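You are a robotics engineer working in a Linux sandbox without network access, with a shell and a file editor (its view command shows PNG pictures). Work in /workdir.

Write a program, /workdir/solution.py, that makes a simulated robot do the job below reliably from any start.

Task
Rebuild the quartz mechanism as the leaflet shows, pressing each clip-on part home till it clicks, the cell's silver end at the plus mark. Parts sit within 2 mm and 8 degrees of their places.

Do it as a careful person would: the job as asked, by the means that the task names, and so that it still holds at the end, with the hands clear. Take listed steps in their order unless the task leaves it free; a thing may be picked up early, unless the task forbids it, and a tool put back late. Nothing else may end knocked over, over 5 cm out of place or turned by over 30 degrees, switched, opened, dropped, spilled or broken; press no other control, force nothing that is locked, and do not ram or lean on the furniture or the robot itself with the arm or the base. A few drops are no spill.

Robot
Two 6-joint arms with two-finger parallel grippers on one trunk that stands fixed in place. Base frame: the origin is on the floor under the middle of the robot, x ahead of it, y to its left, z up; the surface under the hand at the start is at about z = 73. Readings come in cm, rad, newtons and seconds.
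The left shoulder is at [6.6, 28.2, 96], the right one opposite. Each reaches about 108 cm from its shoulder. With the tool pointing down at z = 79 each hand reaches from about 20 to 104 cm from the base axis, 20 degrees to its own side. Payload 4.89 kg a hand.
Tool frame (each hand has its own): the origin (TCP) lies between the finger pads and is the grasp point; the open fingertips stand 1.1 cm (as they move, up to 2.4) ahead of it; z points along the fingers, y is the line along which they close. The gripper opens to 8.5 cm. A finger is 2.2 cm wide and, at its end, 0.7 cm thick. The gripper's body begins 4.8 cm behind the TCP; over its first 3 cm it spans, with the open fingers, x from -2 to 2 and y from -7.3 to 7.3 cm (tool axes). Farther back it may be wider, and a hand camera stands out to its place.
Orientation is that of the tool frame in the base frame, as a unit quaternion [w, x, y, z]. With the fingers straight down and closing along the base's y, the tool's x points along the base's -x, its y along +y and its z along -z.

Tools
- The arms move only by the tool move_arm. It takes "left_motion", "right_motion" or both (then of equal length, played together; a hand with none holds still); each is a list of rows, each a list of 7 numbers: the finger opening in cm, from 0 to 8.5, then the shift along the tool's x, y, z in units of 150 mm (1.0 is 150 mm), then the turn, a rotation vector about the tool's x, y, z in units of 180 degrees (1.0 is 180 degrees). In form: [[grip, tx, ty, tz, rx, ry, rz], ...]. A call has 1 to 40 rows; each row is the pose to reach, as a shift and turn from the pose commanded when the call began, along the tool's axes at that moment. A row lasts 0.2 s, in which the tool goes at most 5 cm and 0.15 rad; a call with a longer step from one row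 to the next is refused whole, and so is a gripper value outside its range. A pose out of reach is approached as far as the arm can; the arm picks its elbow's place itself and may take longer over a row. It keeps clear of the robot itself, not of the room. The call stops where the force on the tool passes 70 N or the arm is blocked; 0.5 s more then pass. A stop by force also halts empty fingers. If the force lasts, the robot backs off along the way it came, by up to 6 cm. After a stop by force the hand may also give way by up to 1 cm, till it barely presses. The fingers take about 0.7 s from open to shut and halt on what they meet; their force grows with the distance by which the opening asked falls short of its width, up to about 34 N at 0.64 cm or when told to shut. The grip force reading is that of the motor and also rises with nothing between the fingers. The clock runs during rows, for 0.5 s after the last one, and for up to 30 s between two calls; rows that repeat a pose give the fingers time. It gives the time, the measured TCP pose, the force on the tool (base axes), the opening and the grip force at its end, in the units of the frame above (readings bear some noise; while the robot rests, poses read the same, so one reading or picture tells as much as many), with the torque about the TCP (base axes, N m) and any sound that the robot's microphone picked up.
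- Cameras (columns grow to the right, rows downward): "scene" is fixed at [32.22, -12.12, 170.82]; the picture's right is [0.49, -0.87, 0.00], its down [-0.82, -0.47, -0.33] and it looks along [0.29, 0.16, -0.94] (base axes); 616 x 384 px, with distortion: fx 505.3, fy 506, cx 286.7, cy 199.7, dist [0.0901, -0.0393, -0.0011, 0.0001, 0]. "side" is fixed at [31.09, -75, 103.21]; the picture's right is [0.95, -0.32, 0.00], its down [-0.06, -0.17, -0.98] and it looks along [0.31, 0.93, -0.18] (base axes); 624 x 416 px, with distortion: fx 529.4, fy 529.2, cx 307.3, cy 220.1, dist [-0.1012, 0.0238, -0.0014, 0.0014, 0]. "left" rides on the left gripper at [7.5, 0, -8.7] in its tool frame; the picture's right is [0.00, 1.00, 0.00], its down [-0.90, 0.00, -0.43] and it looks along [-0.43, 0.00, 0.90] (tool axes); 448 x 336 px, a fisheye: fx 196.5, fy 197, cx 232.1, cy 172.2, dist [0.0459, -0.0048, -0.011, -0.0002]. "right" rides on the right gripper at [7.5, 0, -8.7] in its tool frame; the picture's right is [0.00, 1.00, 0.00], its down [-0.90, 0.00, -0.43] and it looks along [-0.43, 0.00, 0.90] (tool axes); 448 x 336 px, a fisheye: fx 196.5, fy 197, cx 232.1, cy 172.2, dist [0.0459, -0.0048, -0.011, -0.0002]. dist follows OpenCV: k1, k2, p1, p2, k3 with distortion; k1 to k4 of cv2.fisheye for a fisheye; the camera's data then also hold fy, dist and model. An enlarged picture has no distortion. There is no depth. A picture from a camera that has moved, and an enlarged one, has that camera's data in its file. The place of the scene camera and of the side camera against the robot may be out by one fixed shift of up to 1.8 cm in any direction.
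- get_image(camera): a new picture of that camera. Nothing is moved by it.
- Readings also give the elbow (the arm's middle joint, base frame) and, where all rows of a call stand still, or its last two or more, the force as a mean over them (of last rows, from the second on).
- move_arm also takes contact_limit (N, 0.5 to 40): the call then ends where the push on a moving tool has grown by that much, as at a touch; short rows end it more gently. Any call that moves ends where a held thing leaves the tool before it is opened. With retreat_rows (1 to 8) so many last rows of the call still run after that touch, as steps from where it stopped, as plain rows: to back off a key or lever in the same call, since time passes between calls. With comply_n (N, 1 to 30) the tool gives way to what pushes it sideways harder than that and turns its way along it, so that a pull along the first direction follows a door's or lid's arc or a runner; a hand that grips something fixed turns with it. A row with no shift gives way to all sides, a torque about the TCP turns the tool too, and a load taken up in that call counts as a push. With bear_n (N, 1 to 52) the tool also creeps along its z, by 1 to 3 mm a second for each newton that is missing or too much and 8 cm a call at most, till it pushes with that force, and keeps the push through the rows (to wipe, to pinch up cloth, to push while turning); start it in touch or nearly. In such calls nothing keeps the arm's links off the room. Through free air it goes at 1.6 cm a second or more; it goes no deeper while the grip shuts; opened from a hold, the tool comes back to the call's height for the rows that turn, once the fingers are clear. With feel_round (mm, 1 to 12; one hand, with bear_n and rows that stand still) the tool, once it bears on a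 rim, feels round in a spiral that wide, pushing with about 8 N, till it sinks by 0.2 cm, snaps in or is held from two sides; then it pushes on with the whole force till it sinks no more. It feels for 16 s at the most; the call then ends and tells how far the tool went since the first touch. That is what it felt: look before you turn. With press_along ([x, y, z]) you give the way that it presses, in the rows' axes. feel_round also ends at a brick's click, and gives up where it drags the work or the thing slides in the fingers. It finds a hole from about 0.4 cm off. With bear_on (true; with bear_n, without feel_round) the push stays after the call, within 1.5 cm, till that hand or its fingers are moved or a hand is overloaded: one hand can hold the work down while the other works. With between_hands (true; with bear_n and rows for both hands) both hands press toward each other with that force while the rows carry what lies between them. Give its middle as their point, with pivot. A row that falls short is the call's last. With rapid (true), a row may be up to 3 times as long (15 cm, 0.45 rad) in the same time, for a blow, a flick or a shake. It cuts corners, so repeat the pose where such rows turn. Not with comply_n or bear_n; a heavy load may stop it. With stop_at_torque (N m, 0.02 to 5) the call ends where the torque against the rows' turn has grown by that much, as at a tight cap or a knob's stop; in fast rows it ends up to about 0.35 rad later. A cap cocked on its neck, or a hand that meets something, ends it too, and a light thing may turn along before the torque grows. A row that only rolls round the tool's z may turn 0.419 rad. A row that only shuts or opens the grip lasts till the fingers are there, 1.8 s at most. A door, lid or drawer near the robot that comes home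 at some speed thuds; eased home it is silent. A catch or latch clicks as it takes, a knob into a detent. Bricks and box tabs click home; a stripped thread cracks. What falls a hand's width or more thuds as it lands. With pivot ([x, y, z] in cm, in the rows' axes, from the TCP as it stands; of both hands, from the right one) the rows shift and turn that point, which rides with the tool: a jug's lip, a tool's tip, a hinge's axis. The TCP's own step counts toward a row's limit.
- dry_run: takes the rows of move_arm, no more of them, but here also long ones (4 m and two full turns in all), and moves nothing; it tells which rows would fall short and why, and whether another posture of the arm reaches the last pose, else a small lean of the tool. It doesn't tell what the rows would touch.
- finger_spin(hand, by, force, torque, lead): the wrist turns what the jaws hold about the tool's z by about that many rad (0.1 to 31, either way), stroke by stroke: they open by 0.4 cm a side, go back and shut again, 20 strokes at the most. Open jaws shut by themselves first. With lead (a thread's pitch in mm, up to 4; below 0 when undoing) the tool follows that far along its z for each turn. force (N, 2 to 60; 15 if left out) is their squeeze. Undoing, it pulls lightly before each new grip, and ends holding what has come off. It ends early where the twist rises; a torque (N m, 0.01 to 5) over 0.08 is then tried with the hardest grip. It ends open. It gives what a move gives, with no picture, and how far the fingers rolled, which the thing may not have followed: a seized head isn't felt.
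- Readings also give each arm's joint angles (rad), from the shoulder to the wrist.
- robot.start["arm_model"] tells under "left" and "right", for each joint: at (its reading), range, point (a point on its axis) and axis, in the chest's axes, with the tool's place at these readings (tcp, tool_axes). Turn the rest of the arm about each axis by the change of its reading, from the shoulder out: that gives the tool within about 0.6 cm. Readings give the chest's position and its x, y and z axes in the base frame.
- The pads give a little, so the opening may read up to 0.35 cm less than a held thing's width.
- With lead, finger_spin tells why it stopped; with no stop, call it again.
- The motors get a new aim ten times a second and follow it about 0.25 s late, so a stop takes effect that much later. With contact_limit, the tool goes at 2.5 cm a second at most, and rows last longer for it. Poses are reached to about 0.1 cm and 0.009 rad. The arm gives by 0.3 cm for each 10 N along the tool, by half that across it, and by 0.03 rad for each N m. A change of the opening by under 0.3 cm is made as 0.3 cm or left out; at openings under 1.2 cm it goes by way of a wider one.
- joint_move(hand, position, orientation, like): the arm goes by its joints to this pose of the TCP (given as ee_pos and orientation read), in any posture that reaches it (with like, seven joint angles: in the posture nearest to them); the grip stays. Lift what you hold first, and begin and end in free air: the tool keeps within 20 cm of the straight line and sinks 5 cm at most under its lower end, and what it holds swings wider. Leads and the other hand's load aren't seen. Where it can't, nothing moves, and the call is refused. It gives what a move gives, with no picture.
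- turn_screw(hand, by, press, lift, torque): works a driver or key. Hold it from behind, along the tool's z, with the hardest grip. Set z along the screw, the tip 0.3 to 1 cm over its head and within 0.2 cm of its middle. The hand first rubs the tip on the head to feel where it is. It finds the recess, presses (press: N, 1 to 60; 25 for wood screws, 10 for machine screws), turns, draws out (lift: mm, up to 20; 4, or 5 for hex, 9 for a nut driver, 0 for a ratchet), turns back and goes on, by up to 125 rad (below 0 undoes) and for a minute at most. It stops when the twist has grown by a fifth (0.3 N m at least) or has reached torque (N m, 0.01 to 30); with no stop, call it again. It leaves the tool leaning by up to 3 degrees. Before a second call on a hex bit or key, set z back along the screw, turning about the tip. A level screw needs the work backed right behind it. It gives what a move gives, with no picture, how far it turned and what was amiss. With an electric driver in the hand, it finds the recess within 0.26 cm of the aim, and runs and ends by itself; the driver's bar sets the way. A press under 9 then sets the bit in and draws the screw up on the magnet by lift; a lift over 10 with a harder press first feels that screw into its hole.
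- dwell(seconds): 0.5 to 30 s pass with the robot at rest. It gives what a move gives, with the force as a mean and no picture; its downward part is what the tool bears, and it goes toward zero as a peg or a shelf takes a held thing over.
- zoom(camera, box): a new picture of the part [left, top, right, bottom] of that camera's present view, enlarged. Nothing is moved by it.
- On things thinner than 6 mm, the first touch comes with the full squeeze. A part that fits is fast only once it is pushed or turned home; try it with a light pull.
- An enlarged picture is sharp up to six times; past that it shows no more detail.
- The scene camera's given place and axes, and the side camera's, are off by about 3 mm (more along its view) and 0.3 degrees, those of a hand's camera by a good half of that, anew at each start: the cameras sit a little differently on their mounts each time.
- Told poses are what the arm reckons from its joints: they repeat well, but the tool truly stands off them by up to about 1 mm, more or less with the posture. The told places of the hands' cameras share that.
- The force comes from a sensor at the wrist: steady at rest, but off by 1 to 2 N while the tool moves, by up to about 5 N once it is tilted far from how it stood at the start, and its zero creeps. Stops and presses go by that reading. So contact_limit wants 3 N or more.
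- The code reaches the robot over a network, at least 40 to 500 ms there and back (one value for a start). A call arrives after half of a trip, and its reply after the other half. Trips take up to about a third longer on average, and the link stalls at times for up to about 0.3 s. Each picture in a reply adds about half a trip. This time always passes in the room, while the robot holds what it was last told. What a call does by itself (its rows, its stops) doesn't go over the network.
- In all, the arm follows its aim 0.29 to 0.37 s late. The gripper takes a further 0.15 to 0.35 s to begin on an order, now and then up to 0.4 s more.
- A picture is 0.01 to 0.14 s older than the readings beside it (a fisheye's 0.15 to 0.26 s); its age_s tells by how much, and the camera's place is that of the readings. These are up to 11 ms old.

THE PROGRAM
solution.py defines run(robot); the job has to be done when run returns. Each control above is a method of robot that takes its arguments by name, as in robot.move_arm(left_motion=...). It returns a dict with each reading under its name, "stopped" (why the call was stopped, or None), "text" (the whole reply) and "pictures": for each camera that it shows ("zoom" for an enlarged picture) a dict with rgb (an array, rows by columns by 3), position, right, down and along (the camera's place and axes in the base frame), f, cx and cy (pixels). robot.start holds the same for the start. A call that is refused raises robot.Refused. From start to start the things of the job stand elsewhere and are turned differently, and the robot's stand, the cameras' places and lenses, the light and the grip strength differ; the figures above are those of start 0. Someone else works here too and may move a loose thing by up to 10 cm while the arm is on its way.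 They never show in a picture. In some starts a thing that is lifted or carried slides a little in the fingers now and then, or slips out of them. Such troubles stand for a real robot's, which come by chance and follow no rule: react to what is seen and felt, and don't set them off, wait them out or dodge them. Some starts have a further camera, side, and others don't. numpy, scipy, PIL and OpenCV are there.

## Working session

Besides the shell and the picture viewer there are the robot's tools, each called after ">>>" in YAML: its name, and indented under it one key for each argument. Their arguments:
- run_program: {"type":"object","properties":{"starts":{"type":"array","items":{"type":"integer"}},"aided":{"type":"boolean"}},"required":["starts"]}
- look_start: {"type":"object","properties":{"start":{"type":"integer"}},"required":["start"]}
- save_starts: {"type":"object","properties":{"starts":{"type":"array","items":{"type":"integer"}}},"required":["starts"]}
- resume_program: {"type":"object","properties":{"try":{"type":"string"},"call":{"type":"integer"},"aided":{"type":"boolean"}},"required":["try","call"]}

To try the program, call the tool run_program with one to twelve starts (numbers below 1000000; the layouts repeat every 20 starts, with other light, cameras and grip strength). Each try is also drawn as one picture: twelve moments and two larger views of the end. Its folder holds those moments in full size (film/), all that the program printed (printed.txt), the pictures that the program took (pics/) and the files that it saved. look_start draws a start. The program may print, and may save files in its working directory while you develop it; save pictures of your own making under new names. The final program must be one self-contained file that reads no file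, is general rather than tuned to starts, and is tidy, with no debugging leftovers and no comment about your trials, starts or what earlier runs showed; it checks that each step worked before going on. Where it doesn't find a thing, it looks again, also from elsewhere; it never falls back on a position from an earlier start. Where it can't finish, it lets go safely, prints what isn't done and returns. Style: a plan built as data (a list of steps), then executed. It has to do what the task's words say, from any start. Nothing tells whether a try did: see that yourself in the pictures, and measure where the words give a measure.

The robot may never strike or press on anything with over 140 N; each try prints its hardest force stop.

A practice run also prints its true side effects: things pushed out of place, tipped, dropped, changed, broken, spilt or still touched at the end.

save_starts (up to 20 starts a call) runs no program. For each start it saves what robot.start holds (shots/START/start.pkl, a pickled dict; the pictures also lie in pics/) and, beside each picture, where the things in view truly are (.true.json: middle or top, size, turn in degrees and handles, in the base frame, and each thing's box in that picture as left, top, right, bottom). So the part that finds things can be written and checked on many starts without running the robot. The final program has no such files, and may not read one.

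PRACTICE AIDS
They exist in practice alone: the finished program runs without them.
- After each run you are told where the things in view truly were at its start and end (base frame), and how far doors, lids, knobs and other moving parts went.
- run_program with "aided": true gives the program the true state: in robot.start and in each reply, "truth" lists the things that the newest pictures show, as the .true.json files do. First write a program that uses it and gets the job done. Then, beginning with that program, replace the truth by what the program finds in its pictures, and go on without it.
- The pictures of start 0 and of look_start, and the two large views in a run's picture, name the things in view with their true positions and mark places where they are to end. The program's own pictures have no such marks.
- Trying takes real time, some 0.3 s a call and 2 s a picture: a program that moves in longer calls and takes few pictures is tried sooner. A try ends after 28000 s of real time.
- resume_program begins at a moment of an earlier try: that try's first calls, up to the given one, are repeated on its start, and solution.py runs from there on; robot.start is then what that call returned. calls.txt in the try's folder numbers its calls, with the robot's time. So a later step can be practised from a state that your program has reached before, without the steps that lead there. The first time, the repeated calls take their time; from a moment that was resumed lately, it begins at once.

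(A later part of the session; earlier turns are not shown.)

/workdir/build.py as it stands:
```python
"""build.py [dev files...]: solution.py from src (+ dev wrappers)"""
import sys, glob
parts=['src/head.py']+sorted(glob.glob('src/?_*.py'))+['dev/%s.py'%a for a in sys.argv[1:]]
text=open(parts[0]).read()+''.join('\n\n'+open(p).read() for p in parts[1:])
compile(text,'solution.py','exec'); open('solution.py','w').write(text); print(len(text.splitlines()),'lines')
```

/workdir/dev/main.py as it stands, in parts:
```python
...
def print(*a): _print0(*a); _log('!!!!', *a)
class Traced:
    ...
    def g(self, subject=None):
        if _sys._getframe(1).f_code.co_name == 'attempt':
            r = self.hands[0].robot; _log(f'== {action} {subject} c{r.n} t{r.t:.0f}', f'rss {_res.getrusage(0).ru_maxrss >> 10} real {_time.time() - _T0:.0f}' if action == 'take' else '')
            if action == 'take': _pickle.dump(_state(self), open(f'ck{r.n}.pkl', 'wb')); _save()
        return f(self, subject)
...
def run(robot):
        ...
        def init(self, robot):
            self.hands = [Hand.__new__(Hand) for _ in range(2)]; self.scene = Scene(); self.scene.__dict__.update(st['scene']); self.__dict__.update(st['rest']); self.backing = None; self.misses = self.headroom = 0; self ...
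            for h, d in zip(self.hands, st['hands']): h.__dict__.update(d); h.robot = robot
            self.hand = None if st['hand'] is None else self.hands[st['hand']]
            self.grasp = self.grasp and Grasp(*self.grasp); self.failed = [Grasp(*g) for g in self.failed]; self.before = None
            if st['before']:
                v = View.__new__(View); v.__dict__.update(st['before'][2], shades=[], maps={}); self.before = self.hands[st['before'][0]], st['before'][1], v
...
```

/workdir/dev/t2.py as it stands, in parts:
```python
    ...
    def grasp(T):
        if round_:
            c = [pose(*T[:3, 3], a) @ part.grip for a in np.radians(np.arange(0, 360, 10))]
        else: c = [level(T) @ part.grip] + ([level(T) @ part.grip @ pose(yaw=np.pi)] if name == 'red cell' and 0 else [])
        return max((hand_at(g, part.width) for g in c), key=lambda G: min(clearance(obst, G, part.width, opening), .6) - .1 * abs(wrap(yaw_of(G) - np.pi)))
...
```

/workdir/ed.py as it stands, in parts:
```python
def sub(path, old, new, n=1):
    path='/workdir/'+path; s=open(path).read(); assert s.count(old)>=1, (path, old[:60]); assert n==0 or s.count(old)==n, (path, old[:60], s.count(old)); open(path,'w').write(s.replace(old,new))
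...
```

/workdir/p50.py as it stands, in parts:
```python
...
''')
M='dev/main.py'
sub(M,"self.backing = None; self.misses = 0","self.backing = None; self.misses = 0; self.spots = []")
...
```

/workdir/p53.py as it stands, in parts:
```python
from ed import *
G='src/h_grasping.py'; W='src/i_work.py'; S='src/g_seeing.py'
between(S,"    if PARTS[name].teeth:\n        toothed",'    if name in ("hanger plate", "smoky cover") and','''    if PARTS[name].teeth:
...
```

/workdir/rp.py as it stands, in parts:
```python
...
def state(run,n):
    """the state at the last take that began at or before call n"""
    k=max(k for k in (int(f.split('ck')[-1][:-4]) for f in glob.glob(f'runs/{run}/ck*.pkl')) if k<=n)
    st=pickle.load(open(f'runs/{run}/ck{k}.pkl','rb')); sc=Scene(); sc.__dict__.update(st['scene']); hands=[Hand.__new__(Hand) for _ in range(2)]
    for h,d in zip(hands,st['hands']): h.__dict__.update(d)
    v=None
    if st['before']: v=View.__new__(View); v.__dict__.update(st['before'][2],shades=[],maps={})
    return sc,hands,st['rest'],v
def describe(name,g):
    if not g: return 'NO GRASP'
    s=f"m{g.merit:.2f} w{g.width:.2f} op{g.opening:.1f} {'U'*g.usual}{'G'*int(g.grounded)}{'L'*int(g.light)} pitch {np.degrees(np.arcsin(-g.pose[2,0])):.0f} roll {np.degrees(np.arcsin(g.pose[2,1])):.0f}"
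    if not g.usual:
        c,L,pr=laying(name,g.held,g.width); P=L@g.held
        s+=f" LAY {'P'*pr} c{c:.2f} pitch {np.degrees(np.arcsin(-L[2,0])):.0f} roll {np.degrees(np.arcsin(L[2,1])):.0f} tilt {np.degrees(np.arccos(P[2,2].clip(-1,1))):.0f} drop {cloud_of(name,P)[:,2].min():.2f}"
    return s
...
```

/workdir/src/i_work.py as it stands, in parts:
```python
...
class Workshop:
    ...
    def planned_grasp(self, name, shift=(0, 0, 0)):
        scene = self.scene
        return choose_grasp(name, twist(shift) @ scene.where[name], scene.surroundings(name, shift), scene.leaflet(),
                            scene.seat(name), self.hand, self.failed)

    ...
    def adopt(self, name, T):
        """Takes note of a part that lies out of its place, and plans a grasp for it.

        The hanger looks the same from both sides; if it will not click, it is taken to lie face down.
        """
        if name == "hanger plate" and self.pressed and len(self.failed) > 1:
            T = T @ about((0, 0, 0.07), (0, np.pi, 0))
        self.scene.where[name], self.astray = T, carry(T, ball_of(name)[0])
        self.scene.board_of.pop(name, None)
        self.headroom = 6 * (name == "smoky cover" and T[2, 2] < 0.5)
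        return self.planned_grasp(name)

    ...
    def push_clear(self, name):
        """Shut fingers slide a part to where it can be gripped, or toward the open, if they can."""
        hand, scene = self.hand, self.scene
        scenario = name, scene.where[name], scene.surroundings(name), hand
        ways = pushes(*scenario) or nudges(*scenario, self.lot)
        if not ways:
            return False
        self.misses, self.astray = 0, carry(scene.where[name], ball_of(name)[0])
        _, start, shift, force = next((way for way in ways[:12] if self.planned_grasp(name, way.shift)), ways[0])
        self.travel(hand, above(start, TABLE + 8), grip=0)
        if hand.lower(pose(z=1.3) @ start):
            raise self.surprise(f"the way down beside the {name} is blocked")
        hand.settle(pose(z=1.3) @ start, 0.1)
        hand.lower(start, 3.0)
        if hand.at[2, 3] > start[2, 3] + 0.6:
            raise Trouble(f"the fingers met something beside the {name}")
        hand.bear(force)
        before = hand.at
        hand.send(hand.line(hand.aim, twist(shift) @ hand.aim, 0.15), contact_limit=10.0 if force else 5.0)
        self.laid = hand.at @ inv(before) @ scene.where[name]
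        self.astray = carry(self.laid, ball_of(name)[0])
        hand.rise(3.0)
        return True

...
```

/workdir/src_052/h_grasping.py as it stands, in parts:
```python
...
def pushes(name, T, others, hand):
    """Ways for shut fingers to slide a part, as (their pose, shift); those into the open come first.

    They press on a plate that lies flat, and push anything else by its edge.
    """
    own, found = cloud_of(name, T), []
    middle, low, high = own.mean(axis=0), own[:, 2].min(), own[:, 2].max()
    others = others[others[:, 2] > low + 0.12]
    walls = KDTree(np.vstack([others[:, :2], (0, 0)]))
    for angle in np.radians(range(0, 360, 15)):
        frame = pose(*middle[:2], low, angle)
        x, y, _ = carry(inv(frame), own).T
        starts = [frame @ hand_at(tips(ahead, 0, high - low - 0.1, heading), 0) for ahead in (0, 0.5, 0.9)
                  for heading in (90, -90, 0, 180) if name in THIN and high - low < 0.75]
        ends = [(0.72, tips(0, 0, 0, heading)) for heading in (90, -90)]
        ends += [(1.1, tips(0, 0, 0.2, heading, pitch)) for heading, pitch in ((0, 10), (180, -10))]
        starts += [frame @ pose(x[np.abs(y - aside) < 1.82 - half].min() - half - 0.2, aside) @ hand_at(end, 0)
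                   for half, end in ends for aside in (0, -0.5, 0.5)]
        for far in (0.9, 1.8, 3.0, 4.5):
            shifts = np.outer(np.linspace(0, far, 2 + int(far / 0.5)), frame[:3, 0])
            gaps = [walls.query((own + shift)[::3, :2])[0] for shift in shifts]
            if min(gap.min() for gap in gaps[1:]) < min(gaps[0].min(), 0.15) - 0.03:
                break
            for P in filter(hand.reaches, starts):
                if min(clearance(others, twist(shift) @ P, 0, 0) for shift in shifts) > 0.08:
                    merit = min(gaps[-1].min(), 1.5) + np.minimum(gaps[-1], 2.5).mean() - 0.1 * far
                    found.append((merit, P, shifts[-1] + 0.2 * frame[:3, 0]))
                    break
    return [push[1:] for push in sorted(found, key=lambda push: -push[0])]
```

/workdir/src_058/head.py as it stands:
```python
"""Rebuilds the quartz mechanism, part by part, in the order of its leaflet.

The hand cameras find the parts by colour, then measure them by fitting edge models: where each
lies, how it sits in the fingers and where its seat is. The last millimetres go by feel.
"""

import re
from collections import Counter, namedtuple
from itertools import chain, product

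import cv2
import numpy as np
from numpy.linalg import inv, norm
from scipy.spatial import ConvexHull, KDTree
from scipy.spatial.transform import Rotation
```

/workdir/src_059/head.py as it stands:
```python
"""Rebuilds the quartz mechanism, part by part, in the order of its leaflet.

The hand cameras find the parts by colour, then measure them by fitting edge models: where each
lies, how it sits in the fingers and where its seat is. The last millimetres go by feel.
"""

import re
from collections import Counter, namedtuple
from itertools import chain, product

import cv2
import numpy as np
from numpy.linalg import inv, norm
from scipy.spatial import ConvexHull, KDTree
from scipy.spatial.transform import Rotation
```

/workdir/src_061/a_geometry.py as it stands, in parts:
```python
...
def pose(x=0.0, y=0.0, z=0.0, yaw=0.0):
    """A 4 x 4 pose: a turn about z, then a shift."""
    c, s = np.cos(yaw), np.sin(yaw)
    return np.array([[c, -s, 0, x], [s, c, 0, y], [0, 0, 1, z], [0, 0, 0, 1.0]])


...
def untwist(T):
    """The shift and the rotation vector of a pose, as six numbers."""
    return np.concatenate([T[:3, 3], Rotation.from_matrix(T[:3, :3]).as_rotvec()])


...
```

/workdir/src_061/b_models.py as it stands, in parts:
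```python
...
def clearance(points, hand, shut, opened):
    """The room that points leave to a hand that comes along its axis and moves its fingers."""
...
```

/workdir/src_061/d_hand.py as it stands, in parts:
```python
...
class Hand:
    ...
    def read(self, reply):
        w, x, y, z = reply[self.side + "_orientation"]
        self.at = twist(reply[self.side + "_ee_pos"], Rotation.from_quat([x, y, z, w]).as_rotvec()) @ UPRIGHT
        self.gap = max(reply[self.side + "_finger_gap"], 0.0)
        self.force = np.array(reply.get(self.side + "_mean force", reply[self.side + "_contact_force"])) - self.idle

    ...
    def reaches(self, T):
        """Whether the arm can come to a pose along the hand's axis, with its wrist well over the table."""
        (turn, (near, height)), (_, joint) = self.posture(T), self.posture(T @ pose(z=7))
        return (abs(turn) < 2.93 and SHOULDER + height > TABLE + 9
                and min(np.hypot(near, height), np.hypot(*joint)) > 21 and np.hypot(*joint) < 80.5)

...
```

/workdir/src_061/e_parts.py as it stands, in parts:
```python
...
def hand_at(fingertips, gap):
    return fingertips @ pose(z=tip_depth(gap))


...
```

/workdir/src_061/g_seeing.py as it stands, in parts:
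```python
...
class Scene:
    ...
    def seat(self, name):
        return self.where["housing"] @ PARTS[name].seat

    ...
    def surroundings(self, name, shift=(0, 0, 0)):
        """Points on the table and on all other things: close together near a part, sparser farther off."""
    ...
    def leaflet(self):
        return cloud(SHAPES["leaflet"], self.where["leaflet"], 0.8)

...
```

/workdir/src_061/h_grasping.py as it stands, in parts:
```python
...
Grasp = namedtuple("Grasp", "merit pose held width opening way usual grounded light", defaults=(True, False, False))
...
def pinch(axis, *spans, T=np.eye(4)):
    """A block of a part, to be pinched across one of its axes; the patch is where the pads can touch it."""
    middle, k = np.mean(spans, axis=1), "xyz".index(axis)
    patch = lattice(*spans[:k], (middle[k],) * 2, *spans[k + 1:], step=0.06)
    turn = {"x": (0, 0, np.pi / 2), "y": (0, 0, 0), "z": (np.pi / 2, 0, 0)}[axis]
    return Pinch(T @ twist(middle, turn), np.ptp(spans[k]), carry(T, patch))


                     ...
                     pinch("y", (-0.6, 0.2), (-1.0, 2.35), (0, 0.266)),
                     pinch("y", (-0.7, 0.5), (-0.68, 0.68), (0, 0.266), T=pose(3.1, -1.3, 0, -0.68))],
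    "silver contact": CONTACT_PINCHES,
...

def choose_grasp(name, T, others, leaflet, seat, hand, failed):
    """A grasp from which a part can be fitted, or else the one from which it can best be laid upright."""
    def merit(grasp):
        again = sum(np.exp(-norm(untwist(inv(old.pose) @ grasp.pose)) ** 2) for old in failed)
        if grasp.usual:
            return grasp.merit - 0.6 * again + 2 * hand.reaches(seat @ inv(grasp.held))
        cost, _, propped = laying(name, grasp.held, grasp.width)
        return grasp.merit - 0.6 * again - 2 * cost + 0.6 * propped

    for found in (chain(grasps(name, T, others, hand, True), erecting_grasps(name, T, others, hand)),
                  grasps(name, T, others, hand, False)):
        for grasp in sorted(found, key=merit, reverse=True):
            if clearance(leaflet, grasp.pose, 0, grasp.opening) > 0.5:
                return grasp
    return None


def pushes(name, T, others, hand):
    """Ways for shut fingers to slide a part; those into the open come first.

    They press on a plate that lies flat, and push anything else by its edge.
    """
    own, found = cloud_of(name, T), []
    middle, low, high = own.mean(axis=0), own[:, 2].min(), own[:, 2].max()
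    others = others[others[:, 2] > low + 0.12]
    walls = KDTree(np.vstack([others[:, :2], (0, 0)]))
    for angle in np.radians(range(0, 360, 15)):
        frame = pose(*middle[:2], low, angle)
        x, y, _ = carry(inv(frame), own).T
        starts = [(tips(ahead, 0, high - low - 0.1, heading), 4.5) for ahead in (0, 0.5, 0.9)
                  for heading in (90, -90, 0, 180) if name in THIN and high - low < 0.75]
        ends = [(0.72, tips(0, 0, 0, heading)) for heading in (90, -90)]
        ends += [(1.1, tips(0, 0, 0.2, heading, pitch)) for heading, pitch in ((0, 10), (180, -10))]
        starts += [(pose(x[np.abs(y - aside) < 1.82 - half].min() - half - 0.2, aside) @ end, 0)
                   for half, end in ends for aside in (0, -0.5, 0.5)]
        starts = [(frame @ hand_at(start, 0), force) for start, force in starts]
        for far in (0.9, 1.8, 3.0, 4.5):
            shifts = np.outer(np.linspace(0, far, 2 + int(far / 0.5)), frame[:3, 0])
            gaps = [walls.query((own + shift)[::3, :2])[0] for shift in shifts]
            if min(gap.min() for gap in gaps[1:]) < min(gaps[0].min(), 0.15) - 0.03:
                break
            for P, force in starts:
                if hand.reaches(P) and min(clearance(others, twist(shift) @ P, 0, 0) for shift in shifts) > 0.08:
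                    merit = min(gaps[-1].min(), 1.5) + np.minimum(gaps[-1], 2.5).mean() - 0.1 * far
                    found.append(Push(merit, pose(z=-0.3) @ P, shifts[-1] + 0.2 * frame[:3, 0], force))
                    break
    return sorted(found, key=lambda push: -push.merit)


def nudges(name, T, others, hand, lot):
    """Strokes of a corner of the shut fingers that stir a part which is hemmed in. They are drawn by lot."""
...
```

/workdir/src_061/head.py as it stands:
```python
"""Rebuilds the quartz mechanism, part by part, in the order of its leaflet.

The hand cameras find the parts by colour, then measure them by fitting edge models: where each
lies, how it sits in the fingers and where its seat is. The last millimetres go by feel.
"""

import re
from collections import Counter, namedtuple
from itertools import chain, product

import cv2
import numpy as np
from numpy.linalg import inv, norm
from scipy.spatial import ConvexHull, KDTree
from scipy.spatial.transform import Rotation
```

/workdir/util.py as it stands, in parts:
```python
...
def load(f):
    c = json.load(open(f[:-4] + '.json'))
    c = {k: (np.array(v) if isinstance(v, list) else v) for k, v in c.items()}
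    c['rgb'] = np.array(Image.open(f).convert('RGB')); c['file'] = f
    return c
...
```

View /workdir/v/a.png

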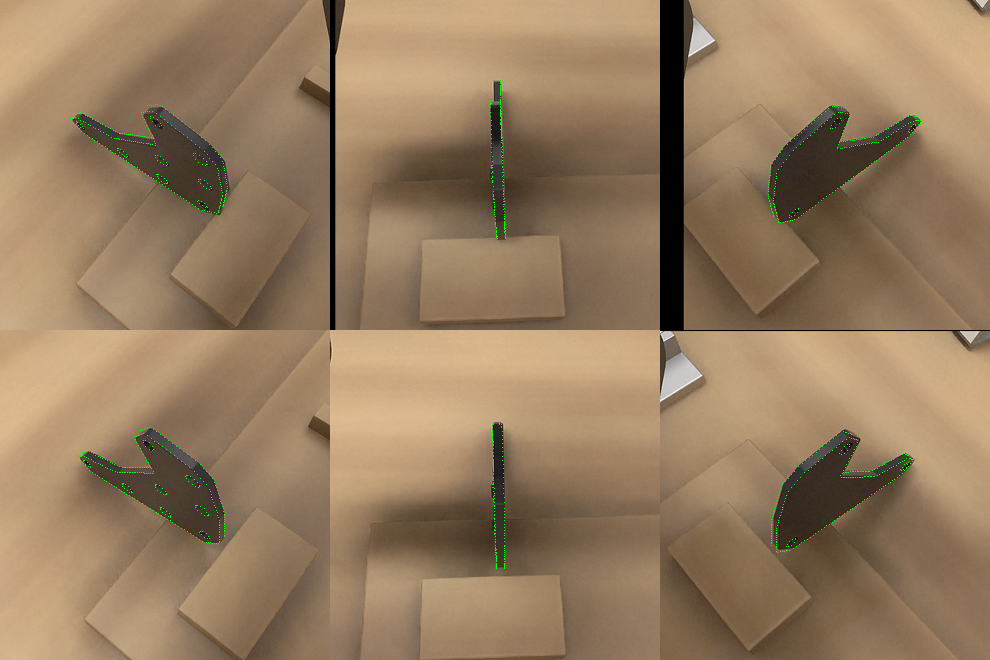

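```bash
cd /workdir; cat > e1.py <<'E'
from ed import *
sub('src/h_grasping.py','''T=pose(3.1, -1.3, 0, -0.68))],''','''T=pose(3.1, -1.3, 0, -0.68)),
                     pinch("z", (-2.8, 1.7), (-0.8, 0.4), (0, 0.266))],''')
sub('src/h_grasping.py','''    others = others[others[:, 2] > low + 0.12]
    walls =''','''    others, top = others[others[:, 2] > low + 0.12], own[own[:, 2] > low + 3]
    walls =''')
sub('src/h_grasping.py','''        starts = [(frame @ hand_at(start, 0), force) for start, force in starts]
''','''        starts = [(frame @ hand_at(start, 0), force) for start, force in starts]
        starts = [(P, force) for P, force in starts if hand.reaches(P) and clearance(top, P, 0, 0) > 0.1]
''')
sub('src/h_grasping.py','''                if hand.reaches(P) and min(clearance(others,''','''                if min(clearance(others,''')
sub('src/i_work.py','''        ways = pushes(*scenario) or nudges(*scenario, self.lot)
''','''        ways = [way for way in pushes(*scenario) if not times_tried(way, self.failed) > 0.6]
        ways = ways or nudges(*scenario, self.lot)
''')
sub('src/i_work.py','''        _, start, shift, force = next((way for way in ways[:12] if self.planned_grasp(name, way.shift)), ways[0])
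''','''        self.failed.append(next((way for way in ways[:12] if self.planned_grasp(name, way.shift)), ways[0]))
        _, start, shift, force = self.failed[-1]
''')
sub('src/i_work.py','if not times_tried(way, self.failed) > 0.6]','if times_tried(way, self.failed) < 0.6]')
sub('src/h_grasping.py','''def choose_grasp(''','''def times_tried(way, failed):
    """How often a grasp or a push has been tried before; one that was only much like it counts in part."""
    return sum(np.exp(-norm(untwist(inv(old.pose) @ way.pose)) ** 2) for old in failed if type(old) is type(way))


def choose_grasp(''')
sub('src/h_grasping.py','''        again = sum(np.exp(-norm(untwist(inv(old.pose) @ grasp.pose)) ** 2) for old in failed)
''','''        again = times_tried(grasp, failed)
''')
sub('src/i_work.py','6 * (name == "smoky cover" and T[2, 2] < 0.5)','6 * (name in ("bridge plate", "smoky cover") and T[2, 2] < 0.5)')
sub('dev/main.py','self.failed = [Grasp(*g) for g in self.failed]','self.failed = [Grasp(*g) for g in self.failed if len(g) > 4]')
E
python3 e1.py; cat > d12.py <<'E'
from rp import *
run='056_start89'; name='bridge plate'
import re
n=[int(m) for m in re.findall(r'== take bridge plate c(\d+)',open(f'runs/{run}/log.txt').read())][0]
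sc,hands,rest,v=state(run,n); T=pickle.load(open('b.pkl','rb')); T=pose(z=.3)@T; sc.where[name]=T; sc.board_of.pop(name)
others=sc.surroundings(name); hand=hands[0]
t0=time.time(); g=choose_grasp(name,T,others,sc.leaflet(),sc.seat(name),hand,[]); print(describe(name,g),g and g.pose[:3,3],time.time()-t0)
t0=time.time(); w=pushes(name,T,others,hand); print(len(w),time.time()-t0,[(round(p.merit,1),p.pose[:3,3].round(1),p.shift.round(1)) for p in w[:3]])
print(sum(times_tried(p,w[:1])<.6 for p in w))
E
python3 d12.py; sed -n '/def push_clear/,/def reach_for/p' src/i_work.py
```

```text
m3.39 w0.27 op1.2  pitch -2 roll 0 LAY  c1.38 pitch -0 roll 42 tilt 48 drop 0.00 [56.847 -3.352 79.484] 0.8859829902648926
13 0.727351188659668 [(np.float64(0.4), array([63.2, -4.7, 75.1]), array([-1. ,  0.5,  0. ])), (np.float64(0.4), array([63.4, -1.6, 75.1]), array([-1. , -0.6,  0. ])), (np.float64(0.4), array([64.2, -4.4, 75.1]), array([-1.1,  0.3,  0. ]))]
11
    def push_clear(self, name):
        """Shut fingers slide a part to where it can be gripped, or toward the open, if they can."""
        hand, scene = self.hand, self.scene
        scenario = name, scene.where[name], scene.surroundings(name), hand
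        ways = [way for way in pushes(*scenario) if times_tried(way, self.failed) < 0.6]
        ways = ways or nudges(*scenario, self.lot)
        if not ways:
            return False
        self.misses, self.astray = 0, carry(scene.where[name], ball_of(name)[0])
        self.failed.append(next((way for way in ways[:12] if self.planned_grasp(name, way.shift)), ways[0]))
        _, start, shift, force = self.failed[-1]
        self.travel(hand, above(start, TABLE + 8), grip=0)
        if hand.lower(pose(z=1.3) @ start):
            raise self.surprise(f"the way down beside the {name} is blocked")
        hand.settle(pose(z=1.3) @ start, 0.1)
        hand.lower(start, 3.0)
        if hand.at[2, 3] > start[2, 3] + 0.6:
            raise Trouble(f"the fingers met something beside the {name}")
        hand.bear(force)
        before = hand.at
        hand.send(hand.line(hand.aim, twist(shift) @ hand.aim, 0.15), contact_limit=10.0 if force else 5.0)
        self.laid = hand.at @ inv(before) @ scene.where[name]
        self.astray = carry(self.laid, ball_of(name)[0])
        hand.rise(3.0)
        return True

    def reach_for(self, name, grasp):
```

```bash
cd /workdir; echo "DROPS = ['bridge plate'] * 3; ONLY, CAP, SEED = DROPS, 600, 7" > dev/f5.py; python3 build.py main e5 f5
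```

```text
2494 lines
```

>>> run_program:
  starts: [9,10,11,13]
  aided: true

```text
start 9: the program ran to its end; ended at 488 s after 182 calls; force stops 1, the hardest at 70 N; side effects: none; picture: runs/062_start9/film.png
truly, at the start (base frame, cm): stator plate middle [56.8, -10.9, 75.0], turned -88.0 degrees; copper coil middle [50.0, -1.0, 75.5], turned -88.0 degrees; rotor middle [63.7, 17.3, 73.9], turned -75.0 degrees; white gear middle [39.3, 4.4, 73.8], turned 105.0 degrees; yellow gear middle [65.7, 23.5, 73.7], turned -74.0 degrees; blue gear middle [64.4, 37.3, 75.5], turned -103.0 degrees; red gear middle [61.8, 26.6, 75.4], turned -103.0 degrees; green gear middle [57.6, 33.2, 75.4], turned -103.0 degrees; circuit card middle [50.0, -6.2, 74.9], turned -88.0 degrees; bridge plate middle [56.0, -3.2, 75.0], turned -88.0 degrees; gold contact middle [50.4, -11.8, 74.9], turned -88.0 degrees; silver contact middle [50.5, -16.1, 74.9], turned -88.0 degrees; smoky cover middle [39.6, 18.6, 74.1], turned 20.0 degrees; setting wheel middle [42.9, -1.6, 74.6], turned -52.0 degrees; hanger plate middle [56.6, -15.9, 75.0], turned -88.0 degrees; red cell middle [43.8, 9.0, 73.7], turned -173.0 degrees
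truly, at the end (base frame, cm): stator plate middle [56.8, -10.9, 75.0], turned -88.0 degrees; copper coil middle [50.0, -1.0, 75.5], turned -88.0 degrees; rotor middle [63.7, 17.3, 73.9], turned -75.0 degrees; white gear middle [39.3, 4.4, 73.8], turned 105.0 degrees; yellow gear middle [65.7, 23.5, 73.7], turned -74.0 degrees; blue gear middle [64.4, 37.3, 75.5], turned -103.0 degrees; red gear middle [61.8, 26.6, 75.4], turned -103.0 degrees; green gear middle [57.6, 33.2, 75.4], turned -103.0 degrees; circuit card middle [50.0, -6.2, 74.9], turned -88.0 degrees; bridge plate middle [52.0, 12.1, 76.6], turned -90.0 degrees; gold contact middle [50.4, -11.8, 74.9], turned -88.0 degrees; silver contact middle [50.5, -16.1, 74.9], turned -88.0 degrees; smoky cover middle [39.6, 18.5, 74.1], turned 20.0 degrees; setting wheel middle [42.9, -1.6, 74.6], turned -52.0 degrees; hanger plate middle [56.6, -15.9, 75.0], turned -88.0 degrees; red cell middle [43.8, 9.0, 73.7], turned -173.0 degrees
sim time 487.9 cpu 168

start 10: the program ran to its end; ended at 516 s after 203 calls; force stops 0; side effects: none; picture: runs/062_start10/film.png
truly, at the start (base frame, cm): stator plate middle [76.6, -26.4, 75.0], turned -87.0 degrees; copper coil middle [69.6, -16.7, 75.5], turned -87.0 degrees; rotor middle [78.7, -9.0, 73.9], turned -161.0 degrees; white gear middle [68.9, -10.9, 73.8], turned -148.0 degrees; yellow gear middle [77.2, 13.7, 73.7], turned -130.0 degrees; blue gear middle [58.3, 25.0, 75.5], turned -61.0 degrees; red gear middle [63.6, 15.4, 75.4], turned -61.0 degrees; green gear middle [56.1, 17.5, 75.4], turned -61.0 degrees; circuit card middle [69.7, -21.9, 74.9], turned -87.0 degrees; bridge plate middle [75.7, -18.8, 75.0], turned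 -87.0 degrees; gold contact middle [70.2, -27.5, 74.9], turned -87.0 degrees; silver contact middle [70.4, -31.8, 74.9], turned -87.0 degrees; smoky cover middle [51.9, -19.1, 74.1], turned -84.0 degrees; setting wheel middle [59.9, -10.5, 73.6], turned -144.0 degrees; hanger plate middle [76.5, -31.5, 75.0], turned -87.0 degrees; red cell middle [55.2, -30.6, 73.7], turned 131.0 degrees
truly, at the end (base frame, cm): stator plate middle [76.6, -26.4, 75.0], turned -87.0 degrees; copper coil middle [69.6, -16.7, 75.5], turned -87.0 degrees; rotor middle [78.7, -9.0, 73.9], turned -161.0 degrees; white gear middle [68.0, -11.2, 73.8], turned -177.0 degrees; yellow gear middle [77.2, 13.7, 73.7], turned -130.0 degrees; blue gear middle [58.3, 25.0, 75.5], turned -61.0 degrees; red gear middle [63.6, 15.4, 75.4], turned -61.0 degrees; green gear middle [56.1, 17.5, 75.4], turned -61.0 degrees; circuit card middle [69.7, -21.9, 74.9], turned -87.0 degrees; bridge plate middle [67.0, -2.8, 76.6], turned -90.0 degrees; gold contact middle [70.2, -27.5, 74.9], turned -87.0 degrees; silver contact middle [70.4, -31.8, 74.9], turned -87.0 degrees; smoky cover middle [51.9, -19.1, 74.1], turned -84.0 degrees; setting wheel middle [59.9, -10.5, 73.6], turned -144.0 degrees; hanger plate middle [76.5, -31.5, 75.0], turned -87.0 degrees; red cell middle [55.2, -30.6, 73.7], turned 131.0 degrees
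sim time 515.6 cpu 185

start 11: the program ran to its end; ended at 649 s after 180 calls; force stops 0; side effects: none; picture: runs/062_start11/film.png
truly, at the start (base frame, cm): stator plate middle [58.4, -20.4, 75.0], turned -84.0 degrees; copper coil middle [50.8, -11.0, 75.5], turned -84.0 degrees; rotor middle [51.1, 37.9, 73.9], turned 31.0 degrees; white gear middle [62.4, 7.4, 73.8], turned 96.0 degrees; yellow gear middle [38.1, 11.7, 73.7], turned 144.0 degrees; blue gear middle [44.1, 32.0, 75.5], turned -65.0 degrees; red gear middle [48.7, 22.0, 75.4], turned -65.0 degrees; green gear middle [41.3, 24.7, 75.4], turned -65.0 degrees; circuit card middle [51.2, -16.2, 74.9], turned -84.0 degrees; bridge plate middle [57.0, -12.8, 75.0], turned -84.0 degrees; gold contact middle [52.1, -21.8, 74.9], turned -84.0 degrees; silver contact middle [52.5, -26.1, 74.9], turned -84.0 degrees; smoky cover middle [64.2, 29.8, 74.1], turned -106.0 degrees; setting wheel middle [42.9, -0.9, 73.6], turned 70.0 degrees; hanger plate middle [58.6, -25.5, 75.0], turned -84.0 degrees; red cell middle [34.8, -19.0, 73.7], turned -19.0 degrees
truly, at the end (base frame, cm): stator plate middle [58.4, -20.4, 75.0], turned -84.0 degrees; copper coil middle [50.8, -11.0, 75.5], turned -84.0 degrees; rotor middle [51.1, 37.9, 73.9], turned 31.0 degrees; white gear middle [62.4, 7.4, 73.8], turned 96.0 degrees; yellow gear middle [38.1, 11.7, 73.7], turned 144.0 degrees; blue gear middle [44.1, 32.0, 75.5], turned -65.0 degrees; red gear middle [48.7, 22.0, 75.4], turned -65.0 degrees; green gear middle [41.3, 24.7, 75.4], turned -65.0 degrees; circuit card middle [51.2, -16.2, 74.9], turned -84.0 degrees; bridge plate middle [55.8, 2.7, 75.8], turned -89.0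 degrees; gold contact middle [52.1, -21.8, 74.9], turned -84.0 degrees; silver contact middle [52.5, -26.1, 74.9], turned -84.0 degrees; smoky cover middle [64.2, 29.8, 74.1], turned -106.0 degrees; setting wheel middle [42.9, -0.9, 73.6], turned 70.0 degrees; hanger plate middle [58.6, -25.5, 75.0], turned -84.0 degrees; red cell middle [34.8, -19.0, 73.7], turned -19.0 degrees
GAVE UP bridge plate
sim time 648.7 cpu 341

start 13: the program ran to its end; ended at 459 s after 182 calls; force stops 0; side effects: none; picture: runs/062_start13/film.png
truly, at the start (base frame, cm): stator plate middle [73.4, -17.2, 75.0], turned -97.0 degrees; copper coil middle [68.2, -6.4, 75.5], turned -97.0 degrees; rotor middle [64.7, 17.7, 73.9], turned -140.0 degrees; white gear middle [57.4, 40.2, 73.8], turned 138.0 degrees; yellow gear middle [51.8, 16.9, 73.7], turned -142.0 degrees; blue gear middle [74.6, 35.7, 75.5], turned -105.0 degrees; red gear middle [71.7, 25.1, 75.4], turned -105.0 degrees; green gear middle [67.7, 31.9, 75.4], turned -105.0 degrees; circuit card middle [67.4, -11.5, 74.9], turned -97.0 degrees; bridge plate middle [73.8, -9.5, 75.0], turned -97.0 degrees; gold contact middle [66.9, -17.1, 74.9], turned -97.0 degrees; silver contact middle [66.4, -21.4, 74.9], turned -97.0 degrees; smoky cover middle [49.9, -18.8, 74.1], turned -62.0 degrees; setting wheel middle [56.8, 12.6, 73.6], turned 17.0 degrees; hanger plate middle [72.4, -22.2, 75.0], turned -97.0 degrees; red cell middle [67.1, -0.7, 73.7], turned -177.0 degrees
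truly, at the end (base frame, cm): stator plate middle [73.4, -17.2, 75.0], turned -97.0 degrees; copper coil middle [68.2, -6.5, 75.5], turned -96.0 degrees; rotor middle [64.7, 17.7, 73.9], turned -140.0 degrees; white gear middle [57.4, 40.2, 73.8], turned 138.0 degrees; yellow gear middle [51.8, 16.9, 73.7], turned -142.0 degrees; blue gear middle [74.6, 35.7, 75.5], turned -105.0 degrees; red gear middle [71.7, 25.1, 75.4], turned -105.0 degrees; green gear middle [67.7, 31.9, 75.4], turned -105.0 degrees; circuit card middle [67.4, -11.5, 74.9], turned -97.0 degrees; bridge plate middle [67.0, 7.2, 76.6], turned -90.0 degrees; gold contact middle [66.9, -17.1, 74.9], turned -97.0 degrees; silver contact middle [66.4, -21.4, 74.9], turned -97.0 degrees; smoky cover middle [49.9, -18.8, 74.1], turned -62.0 degrees; setting wheel middle [56.8, 12.6, 73.6], turned 17.0 degrees; hanger plate middle [72.4, -22.2, 75.0], turned -97.0 degrees; red cell middle [67.3, -3.2, 73.7], turned 177.0 degrees
sim time 458.7 cpu 148
```

```bash
cd /workdir && ls && diff -rq src src_061; diff -r src_061 src | head -200
```

```text
b.pkl
base.py
brief.py
build.py
crop.py
d1.py
d10.py
d11.py
d12.py
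d2.py
d3.py
d4.py
d5.py
d6.py
d7.py
d8.py
d9.py
dev
drops.py
e1.py
ed.py
ev.py
ev0.pkl
ev0.txt
ev0x.pkl
ev1.pkl
ev1.txt
ev1x.pkl
evp.py
evs.pkl
evs.py
fin.py
fin0.pkl
fin0.txt
fin1.pkl
fin1.txt
final_061.py
gp.py
housing.pkl
housing2.pkl
l1.py
lib.py
loc.py
locs.pkl
m1.py
m10.py
m11.py
m12.py
m13.py
m14.py
m15.py
m16.py
m17.py
m18.py
m19.py
m2.py
m20.py
m21.py
m22.py
m23.py
m24.py
m25.py
m3.py
m30.py
m31.py
m32.py
m33.py
m34.py
m35.py
m36.py
m37.py
m4.py
m5.py
m6.py
m7.py
m8.py
m9.py
meas.py
off.py
p50.py
p51.py
p52.py
p53.py
pics
pl.py
pl0.txt
pl1.txt
pl2.py
pr.py
r1.py
r10.txt
r11.txt
r1_0.pkl
r1_1.pkl
r2.py
r3.py
r4.py
r5.py
r6.py
r7.py
r8.py
rl.py
rp.py
runs
shots
show.py
sm.py
solution.py
src
src_032
src_038
src_041
src_042
src_049
src_052
src_055
src_056
src_057
src_058
src_059
src_061
st1.py
start0
sv.py
sv0.txt
sv1.txt
t1.py
t10.py
t2.py
t3.py
t4.py
t5.py
t6.py
t7.pkl
t7.py
t8.py
t9.py
tri.py
unused.py
util.py
v
vp.py
Files src/h_grasping.py and src_061/h_grasping.py differ
Files src/i_work.py and src_061/i_work.py differ
diff -r src_061/h_grasping.py src/h_grasping.py
59c59,60
<                      pinch("y", (-0.7, 0.5), (-0.68, 0.68), (0, 0.266), T=pose(3.1, -1.3, 0, -0.68))],
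---
>                      pinch("y", (-0.7, 0.5), (-0.68, 0.68), (0, 0.266), T=pose(3.1, -1.3, 0, -0.68)),
>                      pinch("z", (-2.8, 1.7), (-0.8, 0.4), (0, 0.266))],
177a179,183
> def times_tried(way, failed):
>     """How often a grasp or a push has been tried before; one that was only much like it counts in part."""
>     return sum(np.exp(-norm(untwist(inv(old.pose) @ way.pose)) ** 2) for old in failed if type(old) is type(way))
> 
> 
181c187
<         again = sum(np.exp(-norm(untwist(inv(old.pose) @ grasp.pose)) ** 2) for old in failed)
---
>         again = times_tried(grasp, failed)
202c208
<     others = others[others[:, 2] > low + 0.12]
---
>     others, top = others[others[:, 2] > low + 0.12], own[own[:, 2] > low + 3]
213a220
>         starts = [(P, force) for P, force in starts if hand.reaches(P) and clearance(top, P, 0, 0) > 0.1]
220c227
<                 if hand.reaches(P) and min(clearance(others, twist(shift) @ P, 0, 0) for shift in shifts) > 0.08:
---
>                 if min(clearance(others, twist(shift) @ P, 0, 0) for shift in shifts) > 0.08:
diff -r src_061/i_work.py src/i_work.py
189c189
<         self.headroom = 6 * (name == "smoky cover" and T[2, 2] < 0.5)
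---
>         self.headroom = 6 * (name in ("bridge plate", "smoky cover") and T[2, 2] < 0.5)
234c234,235
<         ways = pushes(*scenario) or nudges(*scenario, self.lot)
---
>         ways = [way for way in pushes(*scenario) if times_tried(way, self.failed) < 0.6]
>         ways = ways or nudges(*scenario, self.lot)
238c239,240
<         _, start, shift, force = next((way for way in ways[:12] if self.planned_grasp(name, way.shift)), ways[0])
---
>         self.failed.append(next((way for way in ways[:12] if self.planned_grasp(name, way.shift)), ways[0]))
>         _, start, shift, force = self.failed[-1]
```

```bash
cd /workdir && ls runs | tail -20; grep -n -E "!!!!|70 N|stopped" runs/062_start9/log.txt | head -20; tail -60 runs/062_start11/log.txt
```

```text
060_start3
060_start4
060_start5
060_start6
061_start100
061_start101
061_start102
061_start103
061_start104
061_start105
061_start106
061_start107
061_start108
061_start109
061_start110
061_start111
062_start10
062_start11
062_start13
062_start9
114:!!!! examine (bridge plate): DROPPED
144:!!!! line_up (bridge plate): DROPPED
160: c75 t181 l n1 g2.26 con3.0 -> [38.83, 24.37, 75.57] gap 2.28 F [0.5, 0.6, -1.0] stopped in row 1 (left hand): the force on the tool changed by as much as was asked
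185: c98 t249 l n2 g0.00  -> [42.69, 30.86, 74.48] gap 7.6 F [-0.68, 0.55, 5.03] stops so far: 1, the hardest at 70 N | stopped in row 1 (left hand): the force on the tool passed its limit at 70 N (the readings are from after the stop)
186: c99 t250 l n3 g0.00  -> [42.66, 30.9, 76.96] gap 7.6 F [0.3, -0.4, 0.1] stops so far: 1, the hardest at 70 N
189: c100 t252 l n2 g0.00  -> [42.69, 30.9, 83.35] gap 7.6 F [0.2, 0.0, 0.2] stops so far: 1, the hardest at 70 N
190: c101 t257 l n22 g8.20  -> [38.17, 28.41, 83.41] gap 8.28 F [0.54, 0.27, 0.07] stops so far: 1, the hardest at 70 N
191:!!!! examine (bridge plate): DROPPED
193: c102 t259 l n4 g8.20  -> [38.24, 28.39, 84.32] gap 8.28 F [-0.2, 0.2, -0.1] stops so far: 1, the hardest at 70 N
195: c103 t262 l n13 g8.50  -> [54.81, 5.08, 109.08] gap 8.51 F [0.36, -0.27, 0.47] stops so far: 1, the hardest at 70 N
197: c105 t266 l n13 g8.50  -> [37.2, 29.43, 82.73] gap 8.51 F [0.08, 0.15, 0.14] stops so far: 1, the hardest at 70 N
198: c107 t269 l n12 g8.50  -> [37.21, 29.44, 82.75] gap 8.51 F [0.33, -0.15, 0.18] stops so far: 1, the hardest at 70 N
199: c109 t273 l n12 g8.50  -> [37.2, 29.52, 82.78] gap 8.51 F [0.69, 0.04, 0.35] stops so far: 1, the hardest at 70 N
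202: c111 t296 l n10 g8.50  -> [36.58, 28.76, 80.58] gap 8.51 F [1.1, -0.2, 0.7] stops so far: 1, the hardest at 70 N
203: c112 t297 l n1 g8.50  -> [36.57, 28.75, 80.57] gap 8.51 F [0.87, -0.09, 0.73] stops so far: 1, the hardest at 70 N
204: c113 t300 l n11 g8.50 con4.0 -> [35.58, 28.83, 75.92] gap 8.51 F [1.2, -0.2, 0.8] stops so far: 1, the hardest at 70 N
205: c114 t301 l n3 g8.50  -> [35.59, 28.83, 75.93] gap 8.51 F [1.05, -0.03, 0.72] stops so far: 1, the hardest at 70 N
206: c115 t303 l n3 g8.50 con4.0 -> [35.32, 28.83, 74.73] gap 8.51 F [1.1, 0.1, 1.1] stops so far: 1, the hardest at 70 N
207: c116 t304 l n1 g8.50 con3.0 -> [35.35, 28.84, 74.35] gap 8.51 F [0.9, 0.1, 0.4] stops so far: 1, the hardest at 70 N
208: c117 t307 l n2 g0.00  -> [35.65, 29.0, 75.32] gap 5.59 F [0.54, 3.8, 16.03] stops so far: 1, the hardest at 70 N
   LOCATE bridge plate pics [118, 120, 122] around [55.7  3.6 74.2] sup 0.73 share 1.0 at [55.85  2.77 75.7 ] tilt 34 TRUE ([55.8, 2.8, 75.8], 36) 17s
   GRASP bridge plate None 1s
   GRASP push bridge plate 0 [] 3s
   GRASP nudge 377 (np.float64(2.2), array([1.8, 0.9, 0. ])) 7s
 c123 t406 r n16 g0.00  -> [52.72, 5.42, 80.99] gap 0.0 F [-0.7, -1.5, 0.9] 
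 c124 t407 r n2 g0.00 con4.0 -> [52.71, 5.44, 81.53] gap 0.0 F [-0.6, -2.1, 0.0] 
 c125 t408 r n3 g0.00  -> [52.71, 5.44, 81.51] gap 0.0 F [-0.67, -2.12, -0.12] 
 c126 t409 r n3 g0.00 con3.0 -> [52.76, 5.38, 80.2] gap 0.0 F [-0.8, -1.8, 0.5] 
 c127 t411 r n14 g0.00 con5.0 -> [53.06, 5.48, 80.29] gap 0.0 F [-1.7, -2.3, 1.2] stopped in row 5 (right hand): the force on the tool changed by as much as was asked
 c128 t413 r n4 g0.00  -> [53.06, 5.5, 83.24] gap 0.0 F [-0.6, -1.8, -0.1] 
 c129 t418 r n25 g8.50  -> [55.54, -4.67, 108.96] gap 8.48 F [-0.11, 0.27, 0.64] 
   PLACES pic 130 [[55.9, 3.7], [56.6, -11.2], [54.1, -3.8], [60.1, 10.2]] near [56.2  2.9 75.6]
 c131 t422 r n11 g8.50  -> [56.2, 2.91, 82.72] gap 8.48 F [0.52, 0.82, 1.19] 
 c133 t425 r n12 g8.50  -> [56.22, 2.84, 82.78] gap 8.48 F [0.97, 0.3, 1.07] 
 c135 t428 r n12 g8.50  -> [56.18, 2.87, 82.79] gap 8.48 F [0.53, 0.26, 1.11] 
   LOCATE bridge plate pics [132, 134, 136] around [56.2  2.9 75.6] sup 0.79 share 1.0 at [55.89  2.76 75.7 ] tilt 36 TRUE ([55.9, 2.8, 75.8], 36) 18s
   GRASP bridge plate None 1s
   GRASP push bridge plate 0 [] 2s
   GRASP nudge 389 (np.float64(2.2), array([ 1.6, -0.4,  0. ])) 7s
 c137 t461 r n18 g0.00  -> [53.24, 5.1, 80.98] gap 0.0 F [1.9, 1.6, 1.1] 
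 c138 t462 r n2 g0.00 con4.0 -> [53.23, 5.09, 81.62] gap 0.0 F [1.6, 2.2, 0.7] 
 c139 t464 r n3 g0.00  -> [53.23, 5.09, 81.61] gap 0.0 F [1.77, 2.32, 0.74] 
 c140 t465 r n3 g0.00 con3.0 -> [53.16, 5.17, 80.29] gap 0.0 F [1.5, 2.2, 0.8] 
 c141 t467 r n11 g0.00 con5.0 -> [53.68, 5.02, 80.34] gap 0.0 F [2.1, 3.7, 2.1] stopped in row 7 (right hand): the force on the tool changed by as much as was asked
 c142 t469 r n4 g0.00  -> [53.65, 4.97, 83.21] gap 0.0 F [1.6, 1.0, 0.3] 
 c143 t474 r n15 g8.50  -> [55.52, -4.78, 108.88] gap 8.53 F [0.76, 0.01, 0.62] 
   PLACES pic 144 [[55.8, 3.6], [56.7, -11.1], [53.9, -3.9], [59.9, 10.1]] near [56.5  2.6 75.5]
 c145 t477 r n11 g8.50  -> [56.51, 2.6, 82.74] gap 8.53 F [-0.19, 0.45, 1.07] 
 c147 t480 r n12 g8.50  -> [56.51, 2.59, 82.78] gap 8.53 F [0.28, 0.46, 0.54] 
 c149 t484 r n12 g8.50  -> [56.49, 2.62, 82.79] gap 8.53 F [0.14, -0.35, 0.73] 
   LOCATE bridge plate pics [146, 148, 150] around [56.5  2.6 75.5] sup 0.46 share 0.36 at [57.11  0.33 75.37] tilt 180 TRUE ([55.9, 2.6, 75.8], 37) 22s
 c151 t510 r n18 g8.50  -> [55.86, 3.54, 82.78] gap 8.53 F [0.29, 0.1, 0.9] 
 c153 t514 r n12 g8.50  -> [55.86, 3.56, 82.86] gap 8.53 F [0.3, 0.14, 1.59] 
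 c155 t517 r n12 g8.50  -> [55.84, 3.57, 82.82] gap 8.53 F [0.87, 0.26, 1.0] 
   LOCATE bridge plate pics [152, 154, 156] around [55.8  3.6 74.2] sup 0.66 share 0.2 at [58.01  1.92 76.32] tilt 116 TRUE ([55.9, 2.6, 75.8], 37) 19s
 c157 t541 r n18 g8.50  -> [56.66, -11.06, 82.74] gap 8.53 F [0.49, 0.03, 0.42] 
 c159 t544 r n12 g8.50  -> [56.64, -11.1, 82.82] gap 8.53 F [0.62, 0.68, 0.46] 
 c161 t547 r n12 g8.50  -> [56.68, -11.15, 82.77] gap 8.53 F [0.82, -0.17, 1.3] 
   LOCATE bridge plate pics [158, 160, 162] around [ 56.7 -11.1  74.2] sup 0.47 share 0.17 at [ 55.5  -14.02  75.27] tilt 80 TRUE ([55.9, 2.6, 75.8], 37) 20s
 c163 t572 r n18 g8.50  -> [53.83, -3.92, 82.75] gap 8.53 F [0.29, 0.08, 0.66] 
 c165 t575 r n12 g8.50  -> [53.82, -3.93, 82.84] gap 8.53 F [0.5, 0.13, 0.2] 
 c167 t579 r n12 g8.50  -> [53.81, -3.92, 82.81] gap 8.53 F [0.26, -0.12, 0.55] 
   LOCATE bridge plate pics [164, 166, 168] around [53.9 -3.9 74.2] sup 0.54 share 0.16 at [53.92 -2.08 75.33] tilt 76 TRUE ([55.9, 2.6, 75.8], 37) 21s
 c169 t604 r n18 g8.50  -> [59.87, 10.19, 82.79] gap 8.53 F [0.76, 0.17, 0.88] 
 c171 t608 r n12 g8.50  -> [59.87, 10.16, 82.83] gap 8.53 F [0.56, 0.15, 0.51] 
 c173 t611 r n12 g8.50  -> [59.87, 10.14, 82.79] gap 8.53 F [0.73, 0.71, 0.78] 
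   LOCATE bridge plate pics [170, 172, 174] around [59.9 10.1 74.2] sup 0.58 share 0.31 at [56.79  6.37 74.32] tilt 180 TRUE ([55.9, 2.6, 75.8], 37) 21s
   GRASP bridge plate merit 3.29 w 0.27 op 1.17 usual False grounded False light False at [56.84  6.04 78.77] head 90 pitch 0 roll -26 lay 1.38 2s
 c175 t639 r n24 g1.17  -> [55.7, 6.01, 81.03] gap 1.2 F [0.9, -0.2, 0.0] 
 c176 t640 r n1 g1.17  -> [55.73, 5.98, 80.97] gap 1.2 F [1.13, -0.79, -0.42] 
 c177 t642 r n3 g1.17  -> [56.28, 5.98, 79.94] gap 1.2 F [0.05, 0.57, 0.53] 
 c178 t643 r n3 g1.17 con4.0 -> [56.33, 5.96, 79.82] gap 1.2 F [0.5, -0.5, -0.8] stopped in row 2 (right hand): the force on the tool changed by as much as was asked
!!!! take (bridge plate): the fingers met something over the bridge plate
== recover bridge plate c178 t643 
 c179 t645 r n5 g1.17  -> [56.31, 5.99, 83.4] gap 1.2 F [0.0, -0.5, -1.1] 
== put_back bridge plate c179 t645 
!!!! GAVE UP bridge plate
== clear_hands hands c179 t645 
 c180 t649 r n16 g1.17  -> [42.01, -42.15, 102.75] gap 1.2 F [1.2, 1.3, -0.2] 
== clear_hands None c180 t649 
```

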